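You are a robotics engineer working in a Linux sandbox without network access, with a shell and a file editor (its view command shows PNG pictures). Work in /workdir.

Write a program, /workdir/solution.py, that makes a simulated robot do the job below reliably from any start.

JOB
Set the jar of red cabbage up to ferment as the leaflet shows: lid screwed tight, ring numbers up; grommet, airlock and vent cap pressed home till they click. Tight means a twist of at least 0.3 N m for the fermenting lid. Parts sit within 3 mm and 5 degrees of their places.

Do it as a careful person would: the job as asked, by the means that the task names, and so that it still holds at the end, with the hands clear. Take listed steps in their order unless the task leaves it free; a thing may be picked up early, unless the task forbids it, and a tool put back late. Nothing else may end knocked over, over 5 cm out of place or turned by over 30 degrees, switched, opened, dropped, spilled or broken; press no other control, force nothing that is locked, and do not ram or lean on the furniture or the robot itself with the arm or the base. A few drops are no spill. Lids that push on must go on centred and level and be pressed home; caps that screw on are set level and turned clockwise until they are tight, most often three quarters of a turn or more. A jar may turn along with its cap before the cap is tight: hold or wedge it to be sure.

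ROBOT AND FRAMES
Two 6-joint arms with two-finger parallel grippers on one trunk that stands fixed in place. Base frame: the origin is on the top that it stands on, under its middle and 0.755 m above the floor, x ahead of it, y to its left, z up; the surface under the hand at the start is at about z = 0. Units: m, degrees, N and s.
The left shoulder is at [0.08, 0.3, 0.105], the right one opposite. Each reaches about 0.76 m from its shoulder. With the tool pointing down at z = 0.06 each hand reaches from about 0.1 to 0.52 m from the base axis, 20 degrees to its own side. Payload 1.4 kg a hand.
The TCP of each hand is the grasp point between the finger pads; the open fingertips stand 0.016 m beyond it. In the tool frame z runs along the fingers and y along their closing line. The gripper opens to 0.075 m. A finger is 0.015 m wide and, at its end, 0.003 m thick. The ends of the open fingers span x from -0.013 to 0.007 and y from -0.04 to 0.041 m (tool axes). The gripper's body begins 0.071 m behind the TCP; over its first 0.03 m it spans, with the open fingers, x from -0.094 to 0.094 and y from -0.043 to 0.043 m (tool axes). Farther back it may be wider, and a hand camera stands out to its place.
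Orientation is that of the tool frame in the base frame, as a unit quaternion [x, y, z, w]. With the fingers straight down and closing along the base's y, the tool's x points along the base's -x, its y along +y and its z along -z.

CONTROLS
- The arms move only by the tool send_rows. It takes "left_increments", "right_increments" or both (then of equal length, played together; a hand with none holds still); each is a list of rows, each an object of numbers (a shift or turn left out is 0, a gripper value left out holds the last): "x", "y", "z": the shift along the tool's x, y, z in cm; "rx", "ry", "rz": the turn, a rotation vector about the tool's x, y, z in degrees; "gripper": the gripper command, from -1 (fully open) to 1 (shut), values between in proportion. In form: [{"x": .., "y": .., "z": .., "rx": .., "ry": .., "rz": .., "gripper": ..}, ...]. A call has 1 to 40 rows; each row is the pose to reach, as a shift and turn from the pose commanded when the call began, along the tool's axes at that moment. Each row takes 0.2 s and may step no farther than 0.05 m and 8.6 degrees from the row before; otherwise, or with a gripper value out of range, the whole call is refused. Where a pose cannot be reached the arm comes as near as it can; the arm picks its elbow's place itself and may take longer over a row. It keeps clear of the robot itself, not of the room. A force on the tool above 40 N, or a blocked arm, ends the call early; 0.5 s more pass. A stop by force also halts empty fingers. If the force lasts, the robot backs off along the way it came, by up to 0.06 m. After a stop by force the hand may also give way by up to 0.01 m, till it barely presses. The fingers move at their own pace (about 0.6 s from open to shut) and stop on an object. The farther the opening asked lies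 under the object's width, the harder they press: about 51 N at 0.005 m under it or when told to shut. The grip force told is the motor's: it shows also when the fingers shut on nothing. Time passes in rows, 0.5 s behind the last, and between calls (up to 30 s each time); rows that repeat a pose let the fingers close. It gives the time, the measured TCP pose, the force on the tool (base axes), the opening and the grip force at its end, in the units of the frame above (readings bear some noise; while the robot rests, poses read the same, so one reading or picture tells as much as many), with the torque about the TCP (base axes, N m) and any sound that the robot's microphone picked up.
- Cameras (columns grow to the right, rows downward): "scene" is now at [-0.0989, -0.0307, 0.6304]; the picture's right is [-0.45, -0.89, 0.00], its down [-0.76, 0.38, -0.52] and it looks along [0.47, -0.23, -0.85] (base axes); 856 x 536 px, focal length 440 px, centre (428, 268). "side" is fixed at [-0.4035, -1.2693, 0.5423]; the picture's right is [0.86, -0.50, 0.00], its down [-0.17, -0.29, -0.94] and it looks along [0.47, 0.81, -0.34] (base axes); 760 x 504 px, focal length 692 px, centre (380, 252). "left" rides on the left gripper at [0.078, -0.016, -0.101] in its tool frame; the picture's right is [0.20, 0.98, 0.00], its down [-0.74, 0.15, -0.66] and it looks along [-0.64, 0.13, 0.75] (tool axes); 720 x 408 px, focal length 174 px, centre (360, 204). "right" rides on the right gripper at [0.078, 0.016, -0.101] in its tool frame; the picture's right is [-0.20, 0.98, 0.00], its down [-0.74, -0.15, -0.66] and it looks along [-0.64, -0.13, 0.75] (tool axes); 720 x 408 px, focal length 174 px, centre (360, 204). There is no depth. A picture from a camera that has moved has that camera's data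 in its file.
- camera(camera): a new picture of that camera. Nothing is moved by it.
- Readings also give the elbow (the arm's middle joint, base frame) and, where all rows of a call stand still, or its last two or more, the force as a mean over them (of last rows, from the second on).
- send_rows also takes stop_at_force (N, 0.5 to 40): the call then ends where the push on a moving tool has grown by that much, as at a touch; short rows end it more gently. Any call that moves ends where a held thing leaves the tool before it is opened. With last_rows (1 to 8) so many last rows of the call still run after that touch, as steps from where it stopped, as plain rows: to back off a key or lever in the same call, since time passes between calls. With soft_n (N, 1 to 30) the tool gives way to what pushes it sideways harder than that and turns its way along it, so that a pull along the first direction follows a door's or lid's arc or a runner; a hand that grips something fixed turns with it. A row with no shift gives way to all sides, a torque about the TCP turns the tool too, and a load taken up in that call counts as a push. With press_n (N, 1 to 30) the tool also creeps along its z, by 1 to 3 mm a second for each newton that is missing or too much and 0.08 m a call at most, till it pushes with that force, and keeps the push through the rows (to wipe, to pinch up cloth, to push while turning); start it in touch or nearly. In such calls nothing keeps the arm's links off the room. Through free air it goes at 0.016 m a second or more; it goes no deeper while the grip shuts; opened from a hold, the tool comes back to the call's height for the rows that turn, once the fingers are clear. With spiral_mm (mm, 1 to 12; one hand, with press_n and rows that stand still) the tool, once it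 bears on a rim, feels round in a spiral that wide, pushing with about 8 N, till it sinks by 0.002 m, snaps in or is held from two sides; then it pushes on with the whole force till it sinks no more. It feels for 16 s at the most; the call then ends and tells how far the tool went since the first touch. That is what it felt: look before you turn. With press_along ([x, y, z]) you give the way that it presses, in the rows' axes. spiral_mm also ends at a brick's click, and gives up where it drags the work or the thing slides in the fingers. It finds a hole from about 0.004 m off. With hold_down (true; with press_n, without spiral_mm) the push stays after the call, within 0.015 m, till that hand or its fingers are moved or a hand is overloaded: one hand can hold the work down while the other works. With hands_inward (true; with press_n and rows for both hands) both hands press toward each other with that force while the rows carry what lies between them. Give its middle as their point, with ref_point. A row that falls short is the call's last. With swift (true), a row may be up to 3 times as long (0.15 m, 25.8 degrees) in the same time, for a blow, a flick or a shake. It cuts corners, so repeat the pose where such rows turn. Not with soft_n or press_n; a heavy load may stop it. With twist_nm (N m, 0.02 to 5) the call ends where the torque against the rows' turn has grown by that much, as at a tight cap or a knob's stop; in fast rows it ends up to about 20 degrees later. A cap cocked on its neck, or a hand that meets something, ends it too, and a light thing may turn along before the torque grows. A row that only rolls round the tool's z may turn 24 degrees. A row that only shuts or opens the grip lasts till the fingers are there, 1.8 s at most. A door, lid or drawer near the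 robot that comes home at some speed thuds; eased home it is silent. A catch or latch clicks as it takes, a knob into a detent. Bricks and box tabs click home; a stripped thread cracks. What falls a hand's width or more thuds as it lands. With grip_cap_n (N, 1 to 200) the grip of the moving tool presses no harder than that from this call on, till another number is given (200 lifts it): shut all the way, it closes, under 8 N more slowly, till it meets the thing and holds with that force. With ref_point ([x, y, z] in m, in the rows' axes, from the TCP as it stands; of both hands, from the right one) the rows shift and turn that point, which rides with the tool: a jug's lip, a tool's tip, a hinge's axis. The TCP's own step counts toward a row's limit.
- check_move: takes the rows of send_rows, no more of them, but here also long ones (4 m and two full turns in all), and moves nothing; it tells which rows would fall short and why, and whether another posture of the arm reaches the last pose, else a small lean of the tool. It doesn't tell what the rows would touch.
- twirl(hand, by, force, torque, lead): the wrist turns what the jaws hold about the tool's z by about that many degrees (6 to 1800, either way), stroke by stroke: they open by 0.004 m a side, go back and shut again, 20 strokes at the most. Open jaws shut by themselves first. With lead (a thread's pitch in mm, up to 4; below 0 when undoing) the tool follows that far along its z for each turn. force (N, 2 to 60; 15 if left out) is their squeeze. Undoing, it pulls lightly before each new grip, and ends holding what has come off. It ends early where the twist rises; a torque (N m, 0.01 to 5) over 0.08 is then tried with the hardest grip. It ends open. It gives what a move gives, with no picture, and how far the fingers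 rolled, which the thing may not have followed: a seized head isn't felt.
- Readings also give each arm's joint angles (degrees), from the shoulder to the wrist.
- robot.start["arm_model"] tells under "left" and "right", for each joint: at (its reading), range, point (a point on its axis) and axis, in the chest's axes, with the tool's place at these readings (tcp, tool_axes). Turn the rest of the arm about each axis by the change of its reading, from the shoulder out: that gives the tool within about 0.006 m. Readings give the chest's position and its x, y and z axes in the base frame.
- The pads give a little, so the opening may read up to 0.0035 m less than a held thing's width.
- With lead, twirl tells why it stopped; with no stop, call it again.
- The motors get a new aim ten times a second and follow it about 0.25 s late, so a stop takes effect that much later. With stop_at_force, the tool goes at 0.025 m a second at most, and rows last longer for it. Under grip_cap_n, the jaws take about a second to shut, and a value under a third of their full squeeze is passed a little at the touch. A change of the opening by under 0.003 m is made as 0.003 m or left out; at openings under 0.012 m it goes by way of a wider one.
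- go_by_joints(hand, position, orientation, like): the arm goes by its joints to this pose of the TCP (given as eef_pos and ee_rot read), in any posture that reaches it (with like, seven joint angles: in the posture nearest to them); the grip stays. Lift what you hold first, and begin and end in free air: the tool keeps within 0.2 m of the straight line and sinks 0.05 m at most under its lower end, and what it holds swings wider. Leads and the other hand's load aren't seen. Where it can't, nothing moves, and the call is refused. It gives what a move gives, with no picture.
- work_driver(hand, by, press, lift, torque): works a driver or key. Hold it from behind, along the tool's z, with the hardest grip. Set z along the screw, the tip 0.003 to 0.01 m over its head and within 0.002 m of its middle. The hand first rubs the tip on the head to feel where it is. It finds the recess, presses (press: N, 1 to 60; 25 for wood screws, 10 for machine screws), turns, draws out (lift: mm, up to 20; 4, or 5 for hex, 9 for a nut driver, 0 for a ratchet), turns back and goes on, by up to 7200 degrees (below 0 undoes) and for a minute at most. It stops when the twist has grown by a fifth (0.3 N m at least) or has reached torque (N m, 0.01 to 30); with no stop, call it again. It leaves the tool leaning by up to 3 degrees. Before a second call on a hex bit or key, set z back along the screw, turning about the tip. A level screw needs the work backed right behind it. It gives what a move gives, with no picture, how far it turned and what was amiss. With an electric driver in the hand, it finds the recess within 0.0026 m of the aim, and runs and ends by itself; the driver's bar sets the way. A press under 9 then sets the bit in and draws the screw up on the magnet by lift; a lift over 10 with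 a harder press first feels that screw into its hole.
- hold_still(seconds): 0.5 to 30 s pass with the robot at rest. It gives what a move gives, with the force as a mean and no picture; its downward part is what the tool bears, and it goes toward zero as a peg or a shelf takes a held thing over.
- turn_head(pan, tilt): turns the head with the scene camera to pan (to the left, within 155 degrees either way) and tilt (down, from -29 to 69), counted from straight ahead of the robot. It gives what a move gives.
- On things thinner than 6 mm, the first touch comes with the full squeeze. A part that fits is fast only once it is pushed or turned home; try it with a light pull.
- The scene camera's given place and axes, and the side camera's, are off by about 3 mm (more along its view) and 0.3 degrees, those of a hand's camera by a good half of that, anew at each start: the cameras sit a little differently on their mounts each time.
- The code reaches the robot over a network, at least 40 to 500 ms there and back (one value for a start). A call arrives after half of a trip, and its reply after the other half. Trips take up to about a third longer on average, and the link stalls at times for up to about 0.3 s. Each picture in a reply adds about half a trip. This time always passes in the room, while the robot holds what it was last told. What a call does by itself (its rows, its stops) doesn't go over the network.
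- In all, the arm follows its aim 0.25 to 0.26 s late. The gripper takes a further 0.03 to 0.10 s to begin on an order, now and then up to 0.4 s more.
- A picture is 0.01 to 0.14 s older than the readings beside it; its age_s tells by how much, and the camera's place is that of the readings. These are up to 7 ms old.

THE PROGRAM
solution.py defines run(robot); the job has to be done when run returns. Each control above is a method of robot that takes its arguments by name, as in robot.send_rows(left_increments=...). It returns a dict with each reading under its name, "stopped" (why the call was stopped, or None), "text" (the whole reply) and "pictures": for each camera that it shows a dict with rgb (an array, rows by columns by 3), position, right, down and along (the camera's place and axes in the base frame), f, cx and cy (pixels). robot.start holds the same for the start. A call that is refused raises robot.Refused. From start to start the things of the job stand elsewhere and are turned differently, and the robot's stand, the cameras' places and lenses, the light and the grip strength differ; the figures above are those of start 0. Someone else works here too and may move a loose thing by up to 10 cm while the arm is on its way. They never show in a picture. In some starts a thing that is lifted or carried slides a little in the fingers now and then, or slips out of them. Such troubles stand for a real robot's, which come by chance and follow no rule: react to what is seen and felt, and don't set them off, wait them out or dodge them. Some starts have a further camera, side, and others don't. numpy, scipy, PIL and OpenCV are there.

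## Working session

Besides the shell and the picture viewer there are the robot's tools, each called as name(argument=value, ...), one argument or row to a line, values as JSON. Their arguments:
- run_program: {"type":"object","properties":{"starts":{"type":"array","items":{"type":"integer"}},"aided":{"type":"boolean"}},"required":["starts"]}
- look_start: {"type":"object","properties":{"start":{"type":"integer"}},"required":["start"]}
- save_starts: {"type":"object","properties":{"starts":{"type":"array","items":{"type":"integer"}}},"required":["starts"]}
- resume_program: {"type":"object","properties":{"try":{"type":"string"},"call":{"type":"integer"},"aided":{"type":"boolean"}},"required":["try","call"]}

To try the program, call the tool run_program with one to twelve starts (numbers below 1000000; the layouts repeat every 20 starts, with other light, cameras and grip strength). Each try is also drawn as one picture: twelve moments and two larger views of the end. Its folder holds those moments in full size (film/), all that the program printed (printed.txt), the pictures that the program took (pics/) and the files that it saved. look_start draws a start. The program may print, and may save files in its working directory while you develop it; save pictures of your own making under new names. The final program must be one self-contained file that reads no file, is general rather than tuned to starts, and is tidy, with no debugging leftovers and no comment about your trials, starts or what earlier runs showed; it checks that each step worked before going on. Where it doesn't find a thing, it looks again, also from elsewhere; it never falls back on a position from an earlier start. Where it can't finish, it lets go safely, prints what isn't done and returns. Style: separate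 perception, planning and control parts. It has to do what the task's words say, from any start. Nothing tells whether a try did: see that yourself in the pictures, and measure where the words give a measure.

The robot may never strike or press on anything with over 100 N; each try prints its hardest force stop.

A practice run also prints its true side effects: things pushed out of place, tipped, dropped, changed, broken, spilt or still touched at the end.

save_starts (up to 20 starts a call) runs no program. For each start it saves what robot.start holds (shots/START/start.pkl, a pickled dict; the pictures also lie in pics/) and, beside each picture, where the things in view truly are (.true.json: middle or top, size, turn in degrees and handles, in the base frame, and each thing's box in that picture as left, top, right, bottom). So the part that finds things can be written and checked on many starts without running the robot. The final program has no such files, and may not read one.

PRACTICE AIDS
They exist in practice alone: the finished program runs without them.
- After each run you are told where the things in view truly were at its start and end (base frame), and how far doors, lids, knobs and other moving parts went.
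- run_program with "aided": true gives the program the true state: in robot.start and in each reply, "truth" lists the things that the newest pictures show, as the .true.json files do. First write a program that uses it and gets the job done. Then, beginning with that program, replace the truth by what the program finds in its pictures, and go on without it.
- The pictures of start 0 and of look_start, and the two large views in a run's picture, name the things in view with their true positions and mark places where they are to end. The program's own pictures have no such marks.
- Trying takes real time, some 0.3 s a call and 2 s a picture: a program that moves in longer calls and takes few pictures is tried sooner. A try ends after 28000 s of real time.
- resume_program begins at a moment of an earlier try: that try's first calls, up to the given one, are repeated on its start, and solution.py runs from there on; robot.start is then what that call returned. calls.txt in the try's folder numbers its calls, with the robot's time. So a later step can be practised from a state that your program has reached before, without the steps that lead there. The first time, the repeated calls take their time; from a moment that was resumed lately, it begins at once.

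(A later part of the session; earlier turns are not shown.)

```bash
cd /workdir && cat src/p2_robot.py src/p3_views.py
```

```text
# ======================================================================================
# Models: the robot
# ======================================================================================

SIDES = ("left", "right")
JOINT_AXES = (Z, Y, Y, Y, Z, X)
STIFFNESS = np.array([80.0, 80.0, 80.0, 10.0, 10.0, 10.0])
FULL_OPENING = 75 * MM

# One finger in the tool frame, with its pad on y = 0 (mm).
FINGER = np.array([(7, 0, 16), (-3, 0, 16), (7, 3, 16), (-3, 3, 16), (9.5, 0, -2), (10, 0, -68), (9.5, 25, -66),
                   (9.5, 19, -47), (-13, 0, 5), (-64, 0, -68), (-55, 20, -68)]) * MM
FINGERS = {sign: Block(FINGER * (1, sign, 1)) for sign in (-1, 1)}
HAND_BODY = [Block.box((-84, -2), (-54, 54), (-102, -64)), Block.drum(-44, 0, 33, (-200, -100))]
HAND_CAMERA = [Block.box((60, 96), (-34, 34), (-122, -88)), Block.box((-20, 70), (-22, 22), (-150, -112))]
ARM_LINKS = {0: Block.drum(0, 0, 55, (-105, 40)),
             1: Block.box((-30, 295), (-42, 42), (-36, 36)),
             2: Block.box((-30, 285), (-40, 40), (-30, 75)),
             3: Block.box((-30, 105), (-40, 40), (-55, 55))}


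FINGER_BACK = np.array([(-4.1, -1.9, 8), (-51.2, 1.1, -45)]) * MM
FINGER_FRONT = np.array([(7, 1.5, 14), (9.6, 2.8, -2), (10.1, 5, -17), (9.6, 11.8, -32), (9.2, 18.1, -46)]) * MM


def finger_edges(eye):
    """The outlines of the open fingers, in the tool frame, as the hand's camera sees them."""
    lines = []
    for sign in (-1, 1):
        for corners, out in ((FINGER_BACK, -1), (FINGER_FRONT, 1)):
            corners = (corners + (0, FULL_OPENING / 2, 0)) * (1, sign, 1)
            lines += [(a, b, (0, out * sign, 0)) for a, b in zip(corners, corners[1:])]
    return lines


class Arm:
    """Kinematics of one arm as its motors tell them, in the robot's base frame.

    The joints are a turn about the vertical, three about parallel level axes, a sideways swing
    and a roll. Their angles count from the arm stretched out along x.
    """

    def __init__(self, model, chest):
        live = [i for i, axis in enumerate(model["axis"]) if any(axis)]
        point = np.array(model["point"])[live] + chest
        axis = unit(np.array(model["axis"])[live])
        at = np.array(model["at"])[live] * DEG
        wrist = point[4] + axis[4] * dot(point[5] - point[4], axis[4])
        self.start_pose = pose(np.array(model["tcp"]) + chest,
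                               Rotation.from_matrix(np.transpose(model["tool_axes"])).as_matrix())
        self.foot = np.r_[point[0, :2], point[1, 2]]
        heading = np.arctan2(-axis[1, 0], axis[1, 1])
        spans = np.diff([self.foot, point[1], point[2], point[3], wrist], axis=0) @ turn(Z, heading)[:3, :3]
        pitch = np.arctan2(-spans[1:, 2], spans[1:, 0])
        self.links = np.r_[0, np.hypot(spans[:, 0], spans[:, 2]), 0]
        self.tool = np.eye(4)
        swing = np.arcsin(dot(self.start_pose[:3, 2], axis[1]))
        q = np.r_[heading, pitch[0], np.diff(pitch), swing, 0]
        sign = np.sign([dot(frame[:3, k], a) for frame, k, a in zip(self.chain(q), JOINT_AXES, axis)])
        q[5] = sign[5] * at[5]
        self.tool = inverse(self.chain(q)[-1]) @ self.start_pose
        ends = (np.array(model["range"])[live] * DEG - at[:, None]) * sign[:, None] + q[:, None]
        self.low, self.high = ends.min(1), ends.max(1)
        self.low[2] = max(self.low[2], 12 * DEG)

    def chain(self, q):
        """The frames of the six links and of the tool."""
        frames = [pose(self.foot)]
        for i, axis in enumerate(JOINT_AXES):
            joint = turn(axis, q[..., i])
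            joint[..., 0, 3] = self.links[i]
            frames.append(frames[-1] @ joint)
        return frames[1:] + [frames[-1] @ self.tool]

    def forward(self, q):
        return self.chain(q)[-1]

    def joints_for(self, T):
        """Joint angles (elbow up) for tool pose(s); NaN where the arm is too short."""
        wrist = T @ inverse(self.tool)
        offset = wrist[..., :3, 3] - self.foot
        heading = np.arctan2(offset[..., 1], offset[..., 0])
        axes = turn(Z, -heading) @ wrist
        swing = np.arcsin(np.clip(axes[..., 1, 0], -1, 1))
        pitch = np.arctan2(-axes[..., 2, 0], axes[..., 0, 0])
        rest = turn(Z, -swing) @ turn(Y, -pitch) @ axes
        _, shoulder, upper, fore, last, _ = self.links
        out = norm(offset[..., :2]) - shoulder - last * np.cos(pitch)
        down = -offset[..., 2] - last * np.sin(pitch)
        bend = (out ** 2 + down ** 2 - upper ** 2 - fore ** 2) / (2 * upper * fore)
        elbow = np.arccos(np.where(np.abs(bend) < 1, bend, np.nan))
        lift = np.arctan2(down, out) - np.arctan2(fore * np.sin(elbow), upper + fore * np.cos(elbow))
        return np.stack([heading, lift, elbow, pitch - lift - elbow, swing,
                         np.arctan2(rest[..., 2, 1], rest[..., 1, 1])], -1)

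    def margin(self, q):
        """The angle left to the nearest joint limit."""
        return np.nan_to_num(np.minimum(q - self.low, self.high - q).min(-1), nan=-1.0)

    @staticmethod
    def jacobian(frames, point):
        """Shift of a point that rides with the tool, and the tool's turn, for each joint's turn."""
        axes = np.stack([f[..., :3, k] for f, k in zip(frames, JOINT_AXES)], -2)
        levers = point[..., None, :] - np.stack([f[..., :3, 3] for f in frames[:6]], -2)
        return np.swapaxes(np.concatenate([np.cross(axes, levers), axes], -1), -1, -2)


class CameraModel:
    """An uncertain state that turns a reading into a camera's true pose."""

    def __init__(self, state, spread):
        self.state, self.first_cov = state, np.diag(np.square(spread))
        self.cov = self.first_cov.copy()

    def predict(self, reading):
        """The camera's world pose and its covariance."""
        T, by_state = self.camera(reading, self.state)
        return T, by_state @ self.cov @ by_state.T

    def learn(self, camera, measured, information, pull):
        """Takes in what a picture tells, as normal equations for a step from the measured pose.
        A surprise makes the model less sure of what it knew before."""
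        for doubt in (0.001, 0.02, 0.2, 1.0):
            state, prior = self.state, np.linalg.inv(self.cov + doubt * self.first_cov)
            for _ in range(3):
                T, by_state = camera(state)
                total = prior + by_state.T @ information @ by_state
                state = state + np.linalg.solve(total, by_state.T @ (pull + information @ difference(measured, T))
                                                + prior @ (self.state - state))
            if (state - self.state) @ prior @ (state - self.state) < 12:
                break
        self.state, self.cov = state, np.linalg.inv(total)


class HeadModel(CameraModel):
    """Where the scene camera truly is, given where it is said to be."""

    def __init__(self, base):
        super().__init__(np.zeros(6), np.repeat([4 * MM, 0.4 * DEG], 3))
        self.base = base

    def expect(self, told):
        self.cov += 0.02 * self.first_cov
        return told

    def camera(self, told, state):
        """The camera's world pose and its derivative by the state."""
        T = self.base @ told
        return T @ nudged(np.eye(4), state), np.kron(np.eye(2), T[:3, :3])


class ArmModel(CameraModel):
    """Where an arm truly is, given its readings. Every picture of its camera refines the state:
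    offsets of the joints, their sag under gravity, their play, and the poses of foot and camera."""

    OFFSET, SAG, PLAY, FOOT, MOUNT = (slice(i, i + 6) for i in range(0, 30, 6))
    PLAY_SPREAD = np.array([0.15, 0.06, 0.06, 0.12, 0.12, 0.15]) * DEG

    def __init__(self, arm, base, told_camera):
        self.arm, self.base = arm, base
        self.mount = inverse(arm.start_pose) @ told_camera
        self.seen_at = arm.joints_for(arm.start_pose)
        state = np.zeros(30)
        state[self.OFFSET] = np.array([0, 0.25, 0.9, 0, 0, 0]) * DEG
        state[self.SAG] = np.array([0, 0.5, -1.2, 3.5, 4.5, 1.5]) * DEG
        state[self.FOOT] = (0, 0, 0, 0, -1 * DEG, 0)
        super().__init__(state, np.r_[np.array([0.7, 0.7, 0.7, 3, 1.5, 4]) * DEG,
                                      np.array([0.1, 1, 1, 1.5, 1.5, 1.5]) * DEG, self.PLAY_SPREAD,
                                      np.array([6, 6, 3]) * MM, np.array([0.4, 0.5, 0.5]) * DEG,
                                      np.array([1.7, 1.7, 2.5]) * MM, [0.2 * DEG] * 3])

    def lever(self, q):
        frames = self.arm.chain(q)
        return -self.arm.jacobian(frames, frames[-1][..., :3, 3])[..., 2, :]

    def bend(self, q, state):
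        return state[self.OFFSET] + state[self.PLAY] + state[self.SAG] * self.lever(q)

    def stand(self, state):
        foot = pose(self.arm.foot)
        return self.base @ nudged(foot, state[self.FOOT]) @ inverse(foot)

    def chain(self, q, state=None):
        """World frames of the links and the tool at these readings."""
        state = self.state if state is None else state
        stand = self.stand(state)
        return [stand @ frame for frame in self.arm.chain(q + self.bend(q, state))]

    def tool(self, q):
        return self.chain(q)[-1]

    def joints_for(self, T):
        """The readings at which the tool has the given world pose(s)."""
        true = self.arm.joints_for(inverse(self.stand(self.state)) @ T)
        return true - self.bend(true - self.bend(true, self.state), self.state)

    def torques(self, q, point, force):
        """The joint torques that give a force at a point of the tool frame."""
        frames = self.chain(q)
        rates = self.arm.jacobian(frames, apply(frames[-1], [point])[..., 0, :])[..., :3, :]
        return (np.asarray(force)[..., None] * rates).sum(-2)

    def lens(self, state=None):
        """The camera's pose in the tool frame."""
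        return self.mount @ nudged(np.eye(4), (self.state if state is None else state)[self.MOUNT])

    def mounting(self, state):
        """That pose and its derivative by the state."""
        T = self.lens(state)
        return T, np.hstack([np.zeros((6, 24)), np.kron(np.eye(2), T[:3, :3])])

    def expect(self, q):
        """Gets ready for a new picture: the play of the joints that have moved is unknown again."""
        kept = np.ones(30)
        kept[self.PLAY] = np.exp(-np.abs(q - self.seen_at) / (np.array([1, 8, 8, 8, 8, 8]) * DEG) - 0.03)
        self.state *= kept
        self.cov *= np.outer(kept, kept)
        self.cov[self.PLAY, self.PLAY] += np.diag((1 - kept[self.PLAY] ** 2) * self.PLAY_SPREAD ** 2)
        self.seen_at = q
        return q

    def camera(self, q, state):
        """The camera's world pose and its derivative by the state."""
        frames = self.chain(q, state)
        T = frames[-1] @ self.lens(state)
        by_joint = self.arm.jacobian(frames, T[:3, 3])
        by_foot = np.eye(6)
        by_foot[:3, 3:] = np.cross(T[:3, 3] - frames[0][:3, 3], np.eye(3))
        return T, np.hstack([by_joint, by_joint * self.lever(q), by_joint,
                             by_foot @ np.kron(np.eye(2), self.base[:3, :3]), np.kron(np.eye(2), T[:3, :3])])

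    def blocks(self, q, opening, with_camera=True):
        """The arm's bodies in the world."""
        frames = self.chain(q)
        hand = [finger.moved(pose((0, sign * opening / 2, 0))) for sign, finger in FINGERS.items()] + HAND_BODY
        hand += HAND_CAMERA if with_camera else []
        return [b.moved(frames[-1]) for b in hand] + [b.moved(frames[i]) for i, b in ARM_LINKS.items()]


# ======================================================================================
# Perception: pictures and where they were taken from
# ======================================================================================

class View:
    """A picture, the world pose of its camera, and the bodies that hide things from it."""

    def __init__(self, name, picture):
        self.name = name
        self.image = picture["rgb"].astype(np.float32)
        self.size = np.array(self.image.shape[1::-1])
        self.focal = picture["f"]
        self.centre = np.array([picture["cx"], picture["cy"]]) - 0.5
        axes = np.c_[picture["right"], picture["down"], picture["along"]]
        self.told = pose(picture["position"], Rotation.from_matrix(axes).as_matrix())
        self.T = self.told
        self.blocks = []
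        self.maps = {}

    @property
    def eye(self):
        return self.T[:3, 3]

    def project(self, points, T=None):
        local = apply(inverse(self.T if T is None else T), points)
        return local[..., :2] / np.maximum(local[..., 2:], 1e-3) * self.focal + self.centre

    def depth(self, points):
        return (points - self.eye) @ self.T[:3, 2]

    def frames(self, points, border=4):
        """Which points lie in the picture."""
        at = self.project(points)
        return (self.depth(points) > 0.02) & ((at > border) & (at < self.size - 1 - border)).all(-1)

    def sees(self, points, more=()):
        """Which points lie in the picture with nothing known in front of them."""
        seen = self.frames(points)
        for block in (*self.blocks, *more):
            seen &= ~block.hides(self.eye, points)
        return seen

    @staticmethod
    def sample(image, at):
        flat = at.reshape(-1, at.shape[-2], 2).astype(np.float32)
        values = cv2.remap(image, flat, None, cv2.INTER_LINEAR, borderMode=cv2.BORDER_REPLICATE)
        return values.reshape(at.shape[:-1] + image.shape[2:])

    def greenness(self):
        """Tells board and leaflet from the wooden table, whatever the light."""
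        smooth = cv2.GaussianBlur(self.image, (0, 0), 1.0) + 4
        return np.log(smooth[..., 1] / smooth[..., 0])

    def across(self, points, runs, outs):
        """Where edges appear, and the direction in the picture that leads out across them."""
        at = self.project(points)
        normal = unit(self.project(points + 1e-4 * runs) - at)[:, ::-1] * (1, -1)
        return at, normal * np.sign(dot(self.project(points + 1e-4 * outs) - at, normal))[:, None]

    def profiles(self, image, at, normal, offsets):
        """The image along short lines across edges, each a mean of three side by side."""
        line = at[:, None] + offsets[:, None] * normal[:, None]
        run = (normal[:, ::-1] * (1, -1))[:, None]
        return sum(self.sample(image, line + k * run) for k in (-1, 0, 1)) / 3

    def slope(self, points, normal):
        """Pixels that a point moves along the normal for each metre that it moves in the world."""
        local = apply(inverse(self.T), points)
        rate = np.c_[normal, -dot(normal, local[:, :2]) / local[:, 2]] * (self.focal / local[:, 2:])
        return rate @ self.T[:3, :3].T


def peak(score, offsets, reach):
    """The best offset of each row, between samples, favouring those near zero; and its score."""
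    best = (score * np.exp(-0.5 * (offsets / reach) ** 2))[:, 1:-1].argmax(1) + 1
    before, at, after = (score[np.arange(len(score)), best + k] for k in (-1, 0, 1))
    shift = np.clip((before - after) / np.minimum(before - 2 * at + after, -1e-9) / 2, -1, 1)
    return offsets[best] + shift * (offsets[1] - offsets[0]), np.where(at >= np.maximum(before, after) * 0.9, at, 0)


def spread_along(lines, spacing):
    """Points along lines, with each one's run, outward direction and the number of its line."""
    parts = []
    for number, (a, b, out) in enumerate(lines):
        count = max(2, int(norm(b - a) / spacing))
        parts.append((a + (b - a) * np.linspace(0.04, 0.96, count)[:, None], np.tile(unit(b - a), (count, 1)),
                      np.tile(out, (count, 1)), np.full(count, number)))
    return [np.concatenate(column) for column in zip(*parts)]


def brightness_edges(view, points, runs, outs, reach):
    """Finds where it gets darker across the given edges. Gives which were found, where, and their normals."""
    if "brightness" not in view.maps:
        view.maps["brightness"] = view.image @ np.array([0, 0.6, 0.4], np.float32)
    at, normal = view.across(points, runs, outs)
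    offsets = np.arange(-reach - 1, reach + 1.1, 0.5)
    level = view.profiles(view.maps["brightness"], at, normal, offsets)
    offset, fall = peak(level[:, :-2] - level[:, 2:], offsets[1:-1], reach)
    return fall > np.maximum(3, 0.05 * level.mean(1)), at + offset[:, None] * normal, normal


def colour_edges(view, points, runs, outs, reach):
    """The same for the edges of something dull grey against any other colour."""
    at, normal = view.across(points, runs, outs)
    offsets = np.arange(-reach - 2, reach + 2.1, 0.5)
    rgb = view.profiles(view.image, at, normal, offsets)
    grey = np.exp(-np.square(np.ptp(rgb, axis=-1) / 25) - np.square(rgb.mean(-1) / 110))
    offset, change = peak(norm(rgb[:, 5:-3] - rgb[:, 3:-5]) * grey[:, :-8], offsets[4:-4], reach)
    return change > 2.5, at + offset[:, None] * normal, normal


def find_board(view):
    """The board's rough pose in the base frame, from a picture whose pose is taken as told."""
    cell, count = 5 * MM, 300
    middle = np.array([0.3, 0.0, BOARD_TOP])
    x, y = grid(*[(np.arange(count) - count / 2) * cell] * 2)
    size = np.round(2 * BOARD_HALF[::-1] / cell).astype(int)
    green, best = view.greenness(), (0.0, None)
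    green = np.clip(green - np.percentile(green, 96), -0.5, 0) + 0.25

    def summed(image, grow):
        return cv2.boxFilter(image, -1, tuple(int(s) for s in size + grow), normalize=False,
                             borderType=cv2.BORDER_CONSTANT)

    for yaw in np.arange(-90, 90, 3) * DEG:
        frame = pose(middle) @ turn(Z, yaw)
        points = apply(frame, np.c_[x, y, 0 * x]).reshape(count, count, 3)
        level = view.sample(green, view.project(points)) * view.frames(points)
        score = (summed(level, 0) - 0.8 * (summed(level, 12) - summed(level, 0))) / size.prod()
        index = np.unravel_index(score.argmax(), score.shape)
        if score[index] > best[0]:
            best = score[index], pose(points[index] * (1, 1, 0), frame[:3, :3])
    return best[1] if best[0] > 0.08 else None


def lock_on(view, cov, rng):
    """A pose near the view's own under which the board's outline roughly fits the picture."""
    points, runs, outs, _ = spread_along(board_edges(view.eye), 15 * MM)
    seen = view.sees(points)
    if seen.sum() < 10:
        return view.T
    normal = view.across(points[seen], runs[seen], outs[seen])[1]
    green, mean, spread = view.greenness(), np.zeros(6), cov * 1.5
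    for width in (16, 10, 6, 4, 3):
        steps = rng.multivariate_normal(mean, spread, 400)
        tried = pose(view.eye + steps[:, :3], Rotation.from_rotvec(steps[:, 3:]).as_matrix() @ view.T[:3, :3])
        at = view.project(points[seen], tried)
        framed = ((at > 0) & (at < view.size)).all(-1)
        smooth = cv2.GaussianBlur(green, (0, 0), width / 3)
        step = view.sample(smooth, at - width / 2 * normal) - view.sample(smooth, at + width / 2 * normal)
        score = np.where(framed, np.clip(step, -0.2, 0.5), 0.15).mean(1) - 0.002 * dot(steps, steps @ np.linalg.inv(cov))
        elite = steps[np.argsort(-score)[:30]]
        mean, spread = elite.mean(0), np.cov(elite.T) + 0.1 * spread
    return nudged(view.T, mean)


def fit_lines(view, lines_from, find_edges, spacing, guess, cov, reaches):
    """Moves the view to where known lines fall on edges of its picture. Gives the share of them
    that fit and the normal equations for a further step."""
    prior = np.linalg.inv(cov)
    for reach in reaches:
        edges = spread_along(lines_from(view.eye), spacing)
        seen = view.sees(edges[0])
        if seen.sum() < 15:
            return 0.0, None, None
        points, runs, outs, line = (column[seen] for column in edges)
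        found, target, normal = find_edges(view, points, runs, outs, reach)
        variance = 0.6 ** 2 + 0.25 ** 2 * np.bincount(line)[line]
        for again in (True, True, True, False):
            misses = dot(target - view.project(points), normal)
            slope = view.slope(points, normal)
            rows = -np.c_[slope, np.cross(points - view.eye, slope)]
            weight = found * robust_weight(misses, 0.45 * reach) / variance
            information, pull = rows.T @ (rows * weight[:, None]), rows.T @ (weight * misses)
            if again:
                view.T = nudged(view.T, np.linalg.solve(information + prior, pull + prior @ difference(guess, view.T)))
    return np.mean(found & (np.abs(misses) < 0.7)), information, pull


def localise(view, model, reading, rng):
    """Sets the view's pose from the fixed edges in it and teaches the camera's model what they show."""
    guess, cov = model.predict(reading)
    doubt = np.sqrt(np.diag(cov))
    view.T, cov = guess, cov + spread_of(2 * MM, 0.3 * DEG)
    if (doubt[3:].max() + doubt[:3].max() / 0.3) * view.focal > 4:
        view.T = lock_on(view, cov, rng)
    view.fit, information, pull = fit_lines(view, board_edges, brightness_edges, 8 * MM, guess, cov, (6, 4, 3, 2))
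    if view.fit > 0.5:
        model.learn(lambda state: model.camera(reading, state), view.T, information, pull)
    view.T, view.cov = model.predict(reading)
    view.cov = 2 * view.cov + spread_of(0.4 * MM, 0.08 * DEG)


def check_mount(view, model):
    """Teaches an arm's model how its camera is mounted, from the open fingers in the picture."""
    view, guess = copy.copy(view), model.lens()
    view.T, view.blocks = guess, []
    cov = model.first_cov[model.MOUNT, model.MOUNT] * 1.5
    share, information, pull = fit_lines(view, finger_edges, colour_edges, 1.5 * MM, guess, cov, (10, 7, 5, 3, 2))
    if share > 0.7:
        model.learn(model.mounting, view.T, information / 3, pull / 3)


def board_gain(view):
    """Gains for red, green and blue that give the board its own colour, if enough of it is seen."""
    x, y = grid(np.linspace(-1, 1, 12) * (BOARD_HALF[X] - 0.01), np.linspace(-1, 1, 30) * (BOARD_HALF[Y] - 0.01))
    points = np.c_[x, y, np.full(len(x), BOARD_TOP)]
    points = points[view.sees(points)]
    if len(points) < 30:
        return None
    colours = view.sample(view.image, view.project(points)) + 1
    level = colours.mean(1, keepdims=True)
    colour = np.median(colours / level, 0) * np.percentile(level, 65)
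    return (BOARD_COLOUR / colour).astype(np.float32)


class Sight:
    """Turns pictures into views with known poses and even colours."""

    def __init__(self, arms, start_pictures):
        self.arms = arms
        self.lenses = [View(side, start_pictures[side]) for side in SIDES]
        self.models = {}
        self.gains = {name: [] for name in (*SIDES, "scene")}
        self.rng = np.random.default_rng(0)

    def anchor(self, picture):
        """Fixes the world frame to the board in a scene picture. Tells whether that worked."""
        view = View("scene", picture)
        board = find_board(view)
        if board is None:
            return False
        model = HeadModel(inverse(board))
        model.cov *= 9
        view.T, view.blocks = model.predict(view.told)[0], [HOLDER, CABBAGE, GLASS]
        localise(view, model, view.told, self.rng)
        if view.fit < 0.5:
            return False
        board = view.told @ inverse(view.T)
        base = inverse(pose(board[:3, 3] * (1, 1, 0)) @ turn(Z, np.arctan2(board[1, 0], board[0, 0])))
        self.base = base
        self.models = {lens.name: ArmModel(self.arms[lens.name], base, lens.told) for lens in self.lenses}
        self.models["scene"] = HeadModel(base)
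        return True

    def view(self, name, picture, joints, openings, things=()):
        view, model = View(name, picture), self.models[name]
        reading = model.expect(view.told if name == "scene" else joints[name])

        def opaque():
            arms = [self.models[side].blocks(joints[side], openings[side], side != name) for side in SIDES]
            return [HOLDER, CABBAGE, *arms[0], *arms[1]]

        if name != "scene" and openings[name] > FULL_OPENING - 1 * MM:
            check_mount(view, model)
        view.blocks = [*opaque(), GLASS, *things]
        localise(view, model, reading, self.rng)
        gain = board_gain(view) if view.fit > 0.5 else None
        if gain is not None:
            self.gains[name].append(gain)
        if self.gains[name]:
            view.image = view.image * np.median(self.gains[name], 0)
        view.blocks = opaque()
        return view
```

```bash
cd /workdir && cat src/p4_parts.py
```

```text
# ======================================================================================
# Perception: finding and measuring the parts
# ======================================================================================

def likeness(part, rgb):
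    """How much (0 to 1) colours look like the part rather than like its surroundings."""
    colours = Colour.of(rgb)
    other = np.minimum(np.minimum(*[ground.misfit(colours) for ground in GROUNDS]) + 1, 14)
    return 1 / (1 + np.exp(np.minimum((part.colour.misfit(colours) - other) / 2, 30)))


class Edges:
    """The edges of a part that should show in a view, and where in the picture they are found."""

    def __init__(self, part, T, view, others, reach):
        self.view = view
        edges = part.shape.outline(T, view.eye)
        seen = view.sees(edges[0], others)
        points, runs, outs, self.outer = (column[seen] for column in edges)
        self.shown = seen[edges[3]].mean()
        if not self.shown:
            return
        self.local = apply(inverse(T), points)
        at, self.normal = view.across(points, runs, outs)
        self.pixel = view.depth(T[:3, 3]) / view.focal
        self.reach = max(2.0, reach / self.pixel)
        step = max(0.5, self.reach / 30)
        band = int(np.clip(2 * MM / self.pixel, 2.5, 6) / step + 1.5)
        offsets = np.arange(-np.ceil(self.reach / step) - band - 1, np.ceil(self.reach / step) + band + 1.5) * step
        rgb = view.profiles(view.image, at, self.normal, offsets)
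        like = np.cumsum(likeness(part, rgb), 1)
        inside = (like[:, band - 1:-band - 1] - like[:, :-2 * band]) / (band - 1)
        outside = (like[:, 2 * band:] - like[:, band + 1:1 - band]) / (band - 1)
        change = norm(rgb[:, 2:] - rgb[:, :-2])[:, band - 1:1 - band]
        fitting = np.where(self.outer[:, None], (0.4 + 0.6 * inside) * (1 - 0.4 * outside),
                           0.25 + 0.5 * np.maximum(inside, outside))
        self.offsets = offsets[band:-band]
        self.score = np.sqrt(change / (change + 40)) * fitting
        offset, strength = peak(np.sqrt(change) * fitting, self.offsets, 0.8 * self.reach)
        self.target = at + offset[:, None] * self.normal
        self.trust = np.clip(strength / 1.2 - 0.7, 0, 1)
        self.contrast = (inside - outside)[:, inside.shape[1] // 2]

    def rate(self, T, steps, blur):
        """How well the picture's edges would agree with the part after each of many steps from pose T."""
        shifts = steps @ self.equations(T)[1][:, :6].T
        step = self.offsets[1] - self.offsets[0]
        score = cv2.GaussianBlur(self.score.astype(np.float32), (0, 1), blur / self.pixel / step)
        index = np.clip((shifts - self.offsets[0]) / step + 0.5, 0, len(self.offsets) - 1).astype(int)
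        return score[np.arange(len(score)), index].mean(1) * self.shown

    def equations(self, T):
        """Misses in pixels, and their change with the part's pose and with the camera's."""
        points = apply(T, self.local)
        slope = self.view.slope(points, self.normal)
        rows = np.c_[slope, np.cross(points - T[:3, 3], slope), -slope, np.cross(slope, points - self.view.eye)]
        return dot(self.target - self.view.project(points), self.normal), rows


class Sighting:
    """Where a part is taken to be, and how well pictures bear that out.

    `match` is the share of its outline that has the part's colour on the inside only, `sharp` the
    share that lies on an edge of the picture, and `shown` how many whole outlines were in sight.
    `seen` is its pose with the error of one camera's pose left in, so that it cancels for that hand.
    """

    def __init__(self, part, T, cov):
        self.part, self.T, self.seen, self.cov = part, T, T, cov
        self.match = self.sharp = self.shown = 0.0

    @property
    def place(self):
        return self.T[:3, 3]

    @property
    def axis(self):
        return self.T[:3, 2]

    @property
    def solid(self):
        return Solid(self.part.shape, self.T)

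    @property
    def quality(self):
        return (0.4 * self.match + 0.6 * self.sharp) * min(1.0, 0.5 + self.shown / 2)

    def judge(self, found):
        self.edges = found  # DEV
        if found:
            weights = [edges.shown / edges.pixel for edges in found]
            fits = [edges.trust * (np.abs(edges.equations(self.T)[0]) < 0.9) for edges in found]
            self.shown = sum(edges.shown for edges in found)
            self.match = np.average([edges.contrast[edges.outer].mean() for edges in found], weights=weights)
            self.sharp = np.average([fit.mean() for fit in fits], weights=weights)


def roughly(guess, views, others=()):
    """The pose, of those that the guess allows, at which most of the part's edges show in the views."""
    rng = np.random.default_rng(0)
    found = [Edges(guess.part, guess.T, view, others, 14 * MM) for view in views]
    found = [edges for edges in found if edges.shown > 0.08]
    mean, spread, prior = np.zeros(6), guess.cov, np.linalg.inv(guess.cov)
    for blur in (1.2, 0.8, 0.5) if found else ():
        steps = rng.multivariate_normal(mean, spread, 700)
        score = sum(edges.rate(guess.T, steps, blur * MM) for edges in found) / sum(edges.shown for edges in found)
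        elite = steps[np.argsort(0.002 * dot(steps, steps @ prior) - score)[:15]]
        mean, spread = elite[:8].mean(0), np.cov(elite.T) + 0.1 * spread
    return Sighting(guess.part, nudged(guess.T, mean), guess.cov)


def fit_parts(guesses, views, others=(), reaches=(3, 2, 1.2, 1)):
    """Fits the poses of parts, and of the cameras too, to the parts' edges in the views.
    They are given as seen from the first view too."""
    sightings = [Sighting(guess.part, guess.T, guess.cov) for guess in guesses]
    cameras = [copy.copy(view) for view in views]
    unknowns, firsts = sightings + cameras, list(guesses) + list(views)
    prior = block_diag(*[np.linalg.inv(first.cov) for first in firsts])
    for reach in reaches:
        found = []
        for i, sighting in enumerate(sightings):
            rest = [other.solid for other in sightings if other is not sighting] + list(others)
            for j, camera in enumerate(cameras, len(sightings)):
                edges = Edges(sighting.part, sighting.T, camera, rest, reach * MM)
                if edges.shown > 0.08:
                    found.append((sighting, edges, np.r_[6 * i:6 * i + 6, 6 * j:6 * j + 6]))
        for _ in range(3):
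            information = prior.copy()
            pull = prior @ np.concatenate([difference(first.T, now.T) for first, now in zip(firsts, unknowns)])
            for sighting, edges, index in found:
                misses, rows = edges.equations(sighting.T)
                weight = edges.trust * robust_weight(misses, 0.6 * edges.reach) / (0.4 * edges.reach) ** 2
                information[np.ix_(index, index)] += rows.T @ (rows * weight[:, None])
                pull[index] += rows.T @ (weight * misses)
            for unknown, step in zip(unknowns, np.linalg.solve(information, pull).reshape(-1, 6)):
                unknown.T = nudged(unknown.T, step)
    cov = np.linalg.inv(information)
    for i, sighting in enumerate(sightings):
        sighting.judge([edges for owner, edges, _ in found if owner is sighting])
        sighting.cov = cov[6 * i:6 * i + 6, 6 * i:6 * i + 6]
        sighting.seen = views[0].T @ inverse(cameras[0].T) @ sighting.T
    return sightings


def ways_to_rest(part, spot):
    """Guesses at how a part rests near a spot: on the board, on the table or across the board's edge."""
    beyond = np.abs(spot[:2]) - BOARD_HALF
    outward = np.eye(3)[beyond.argmax()] * np.sign(spot)
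    shape, beyond = part.shape, beyond.max()
    headings = np.arange(8) * np.pi / 4
    axes = [] if part is AIRLOCK else [UP]
    if part in (AIRLOCK, GROMMET, FLOAT):
        axes += list(np.c_[np.cos(headings), np.sin(headings), np.zeros(8)])
    guesses = []
    for axis in axes:
        ways = [(BOARD_TOP, axis, 1)] if beyond < 12 * MM else []
        if beyond > min(shape.radius, shape.height) - 15 * MM:
            ways.append((0, axis, 1))
        if -10 * MM < beyond < shape.radius + 10 * MM and axis is UP:
            ways.append((0, UP + outward * BOARD_TOP / (shape.radius + max(beyond, 0)), 3))
        for level, leaning, doubt in ways:
            T = along_axis(spot * (1, 1, 0), leaning)
            T[2, 3] = level - apply(T, shape.corners)[:, 2].min()
            tilt = 2 * DEG * doubt if axis is UP else np.array([5, 5, 15]) * DEG
            guesses.append(Sighting(part, T, spread_of((6 * MM, 6 * MM, doubt * MM), tilt)))
    return guesses


def blobs(part, view):
    """Spots on the table where the view shows a patch of about the part's colour and size."""
    mask = (likeness(part, cv2.GaussianBlur(view.image, (0, 0), 0.8)) > 0.5).astype(np.uint8)
    mask = cv2.morphologyEx(cv2.morphologyEx(mask, cv2.MORPH_CLOSE, np.ones((3, 3))), cv2.MORPH_OPEN, np.ones((3, 3)))
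    _, _, stats, centres = cv2.connectedComponentsWithStats(mask)
    rays = np.c_[(centres[1:] - view.centre) / view.focal, np.ones(len(centres) - 1)]
    depth = (BOARD_TOP + 6 * MM - view.eye[2]) / np.minimum(rays @ view.T[2, :3], -1e-3)
    spots = view.eye + depth[:, None] * rays @ view.T[:3, :3].T
    area = stats[1:, cv2.CC_STAT_AREA] * (depth / view.focal) ** 2 / norm(rays)
    share = area / (np.pi * part.shape.radius * max(part.shape.radius, part.shape.height / 2))
    fits = (share > 0.2) & (share < 2.5) & (np.abs(spots[:, :2]) < WORK_AREA).all(1) & view.sees(spots)
    return spots[fits], np.exp(-np.log(share[fits]) ** 2)


def sharpest(views, point, count, others=()):
    """The views that show a point best, each from another direction."""
    points = point + np.r_[np.eye(3), -np.eye(3)[:2]] * 12 * MM
    worth = np.array([view.sees(points, others).mean() ** 2 * view.focal / norm(point - view.eye) * (view.fit > 0.5)
                      for view in views]) * np.linspace(0.8, 1, len(views))
    rays = np.array([view.eye - point for view in views])
    chosen = []
    while len(chosen) < count and worth.any():
        chosen.append(worth.argmax())
        worth *= np.clip(angle_between(rays, rays[chosen[-1]]) / (30 * DEG) - 0.1, 0, 1)
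    return [views[i] for i in chosen]


def examine(part, views, spot, others=()):
    """The best fit of a part that rests near a spot, whichever way it lies."""
    def best_first(sightings):
        return sorted(sightings, key=lambda sighting: -sighting.quality)

    guesses = ways_to_rest(part, spot)
    if not views:
        return guesses[0]
    tries = best_first(fit_parts([roughly(guess, views[:3], others)], views[:3], others, (3, 1.5))[0] for guess in guesses)
    tries = [fit_parts([Sighting(part, rough.T, spread_of((6 * MM, 6 * MM, doubt * MM), 2 * doubt * DEG))], views, others)[0]
             for rough in tries[:2] for doubt in (1.5, 6)]
    return best_first(tries)[0]


def search(part, views, others=()):
    """The best sighting of a part that rests anywhere in the views, or None."""
    spots, worth = (np.concatenate(column) for column in zip(*[blobs(part, view) for view in views]))
    for body in others:
        worth = worth * (body.distance(spots) > 0)
    best = None
    for _ in range(5):
        near = norm(spots[:, None] - spots) < 15 * MM
        if not worth.any() or (best and best.quality > 0.7):
            break
        group = near[(near @ worth * (worth > 0)).argmax()]
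        spot = np.average(spots[group], 0, worth[group])
        sighting = examine(part, sharpest(views, spot, 4, others), spot, others)
        worth = worth * ~group
        if sighting.quality > (best.quality if best else 0.3):
            best = sighting
    return best


def rested(sighting):
    """A guess for a closer fit: the part set down on what is under it, and level if it nearly is."""
    level = angle_between(sighting.axis, UP) < 4.5 * DEG
    T = along_axis(sighting.place, UP if level else sighting.axis)
    corners = apply(T, sighting.part.shape.corners)
    lift = (BOARD_TOP * (np.abs(corners[:, :2]) < BOARD_HALF - 2 * MM).all(1) - corners[:, 2]).max()
    if abs(lift) > 5 * MM:
        return Sighting(sighting.part, T, spread_of(4 * MM, 4 * DEG))
    T[2, 3] += lift
    return Sighting(sighting.part, T, spread_of(np.array([4, 4, 0.4 if level else 1.5]) * MM, (0.5 if level else 4) * DEG))


def look_over(known, view, earlier, others):
    """Fits a resting part anew in a fresh view, helped by earlier ones if it is still there."""
    guess = Sighting(known.part, known.T, spread_of(np.array([5, 5, 2]) * MM, 5 * DEG))
    alone = fit_parts([roughly(guess, [view], others)], [view], others)[0]
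    if alone.quality < 0.35 or norm(alone.place - known.place) > 8 * MM:
        return alone
    views = [view] + earlier
    both = fit_parts([Sighting(known.part, alone.T, guess.cov)], views, others)[0]
    return fit_parts([rested(both)], views, others)[0]


def in_hand(part, expected, view, doubt=1.0):
    """Fits a held part in a view of that hand's own camera."""
    view = copy.copy(view)
    view.cov = spread_of(0.05 * MM, 0.01 * DEG)
    guess = Sighting(part, expected, spread_of(2.5 * MM * doubt, 5 * DEG * doubt))
    return fit_parts([roughly(guess, [view])], [view])[0]
```

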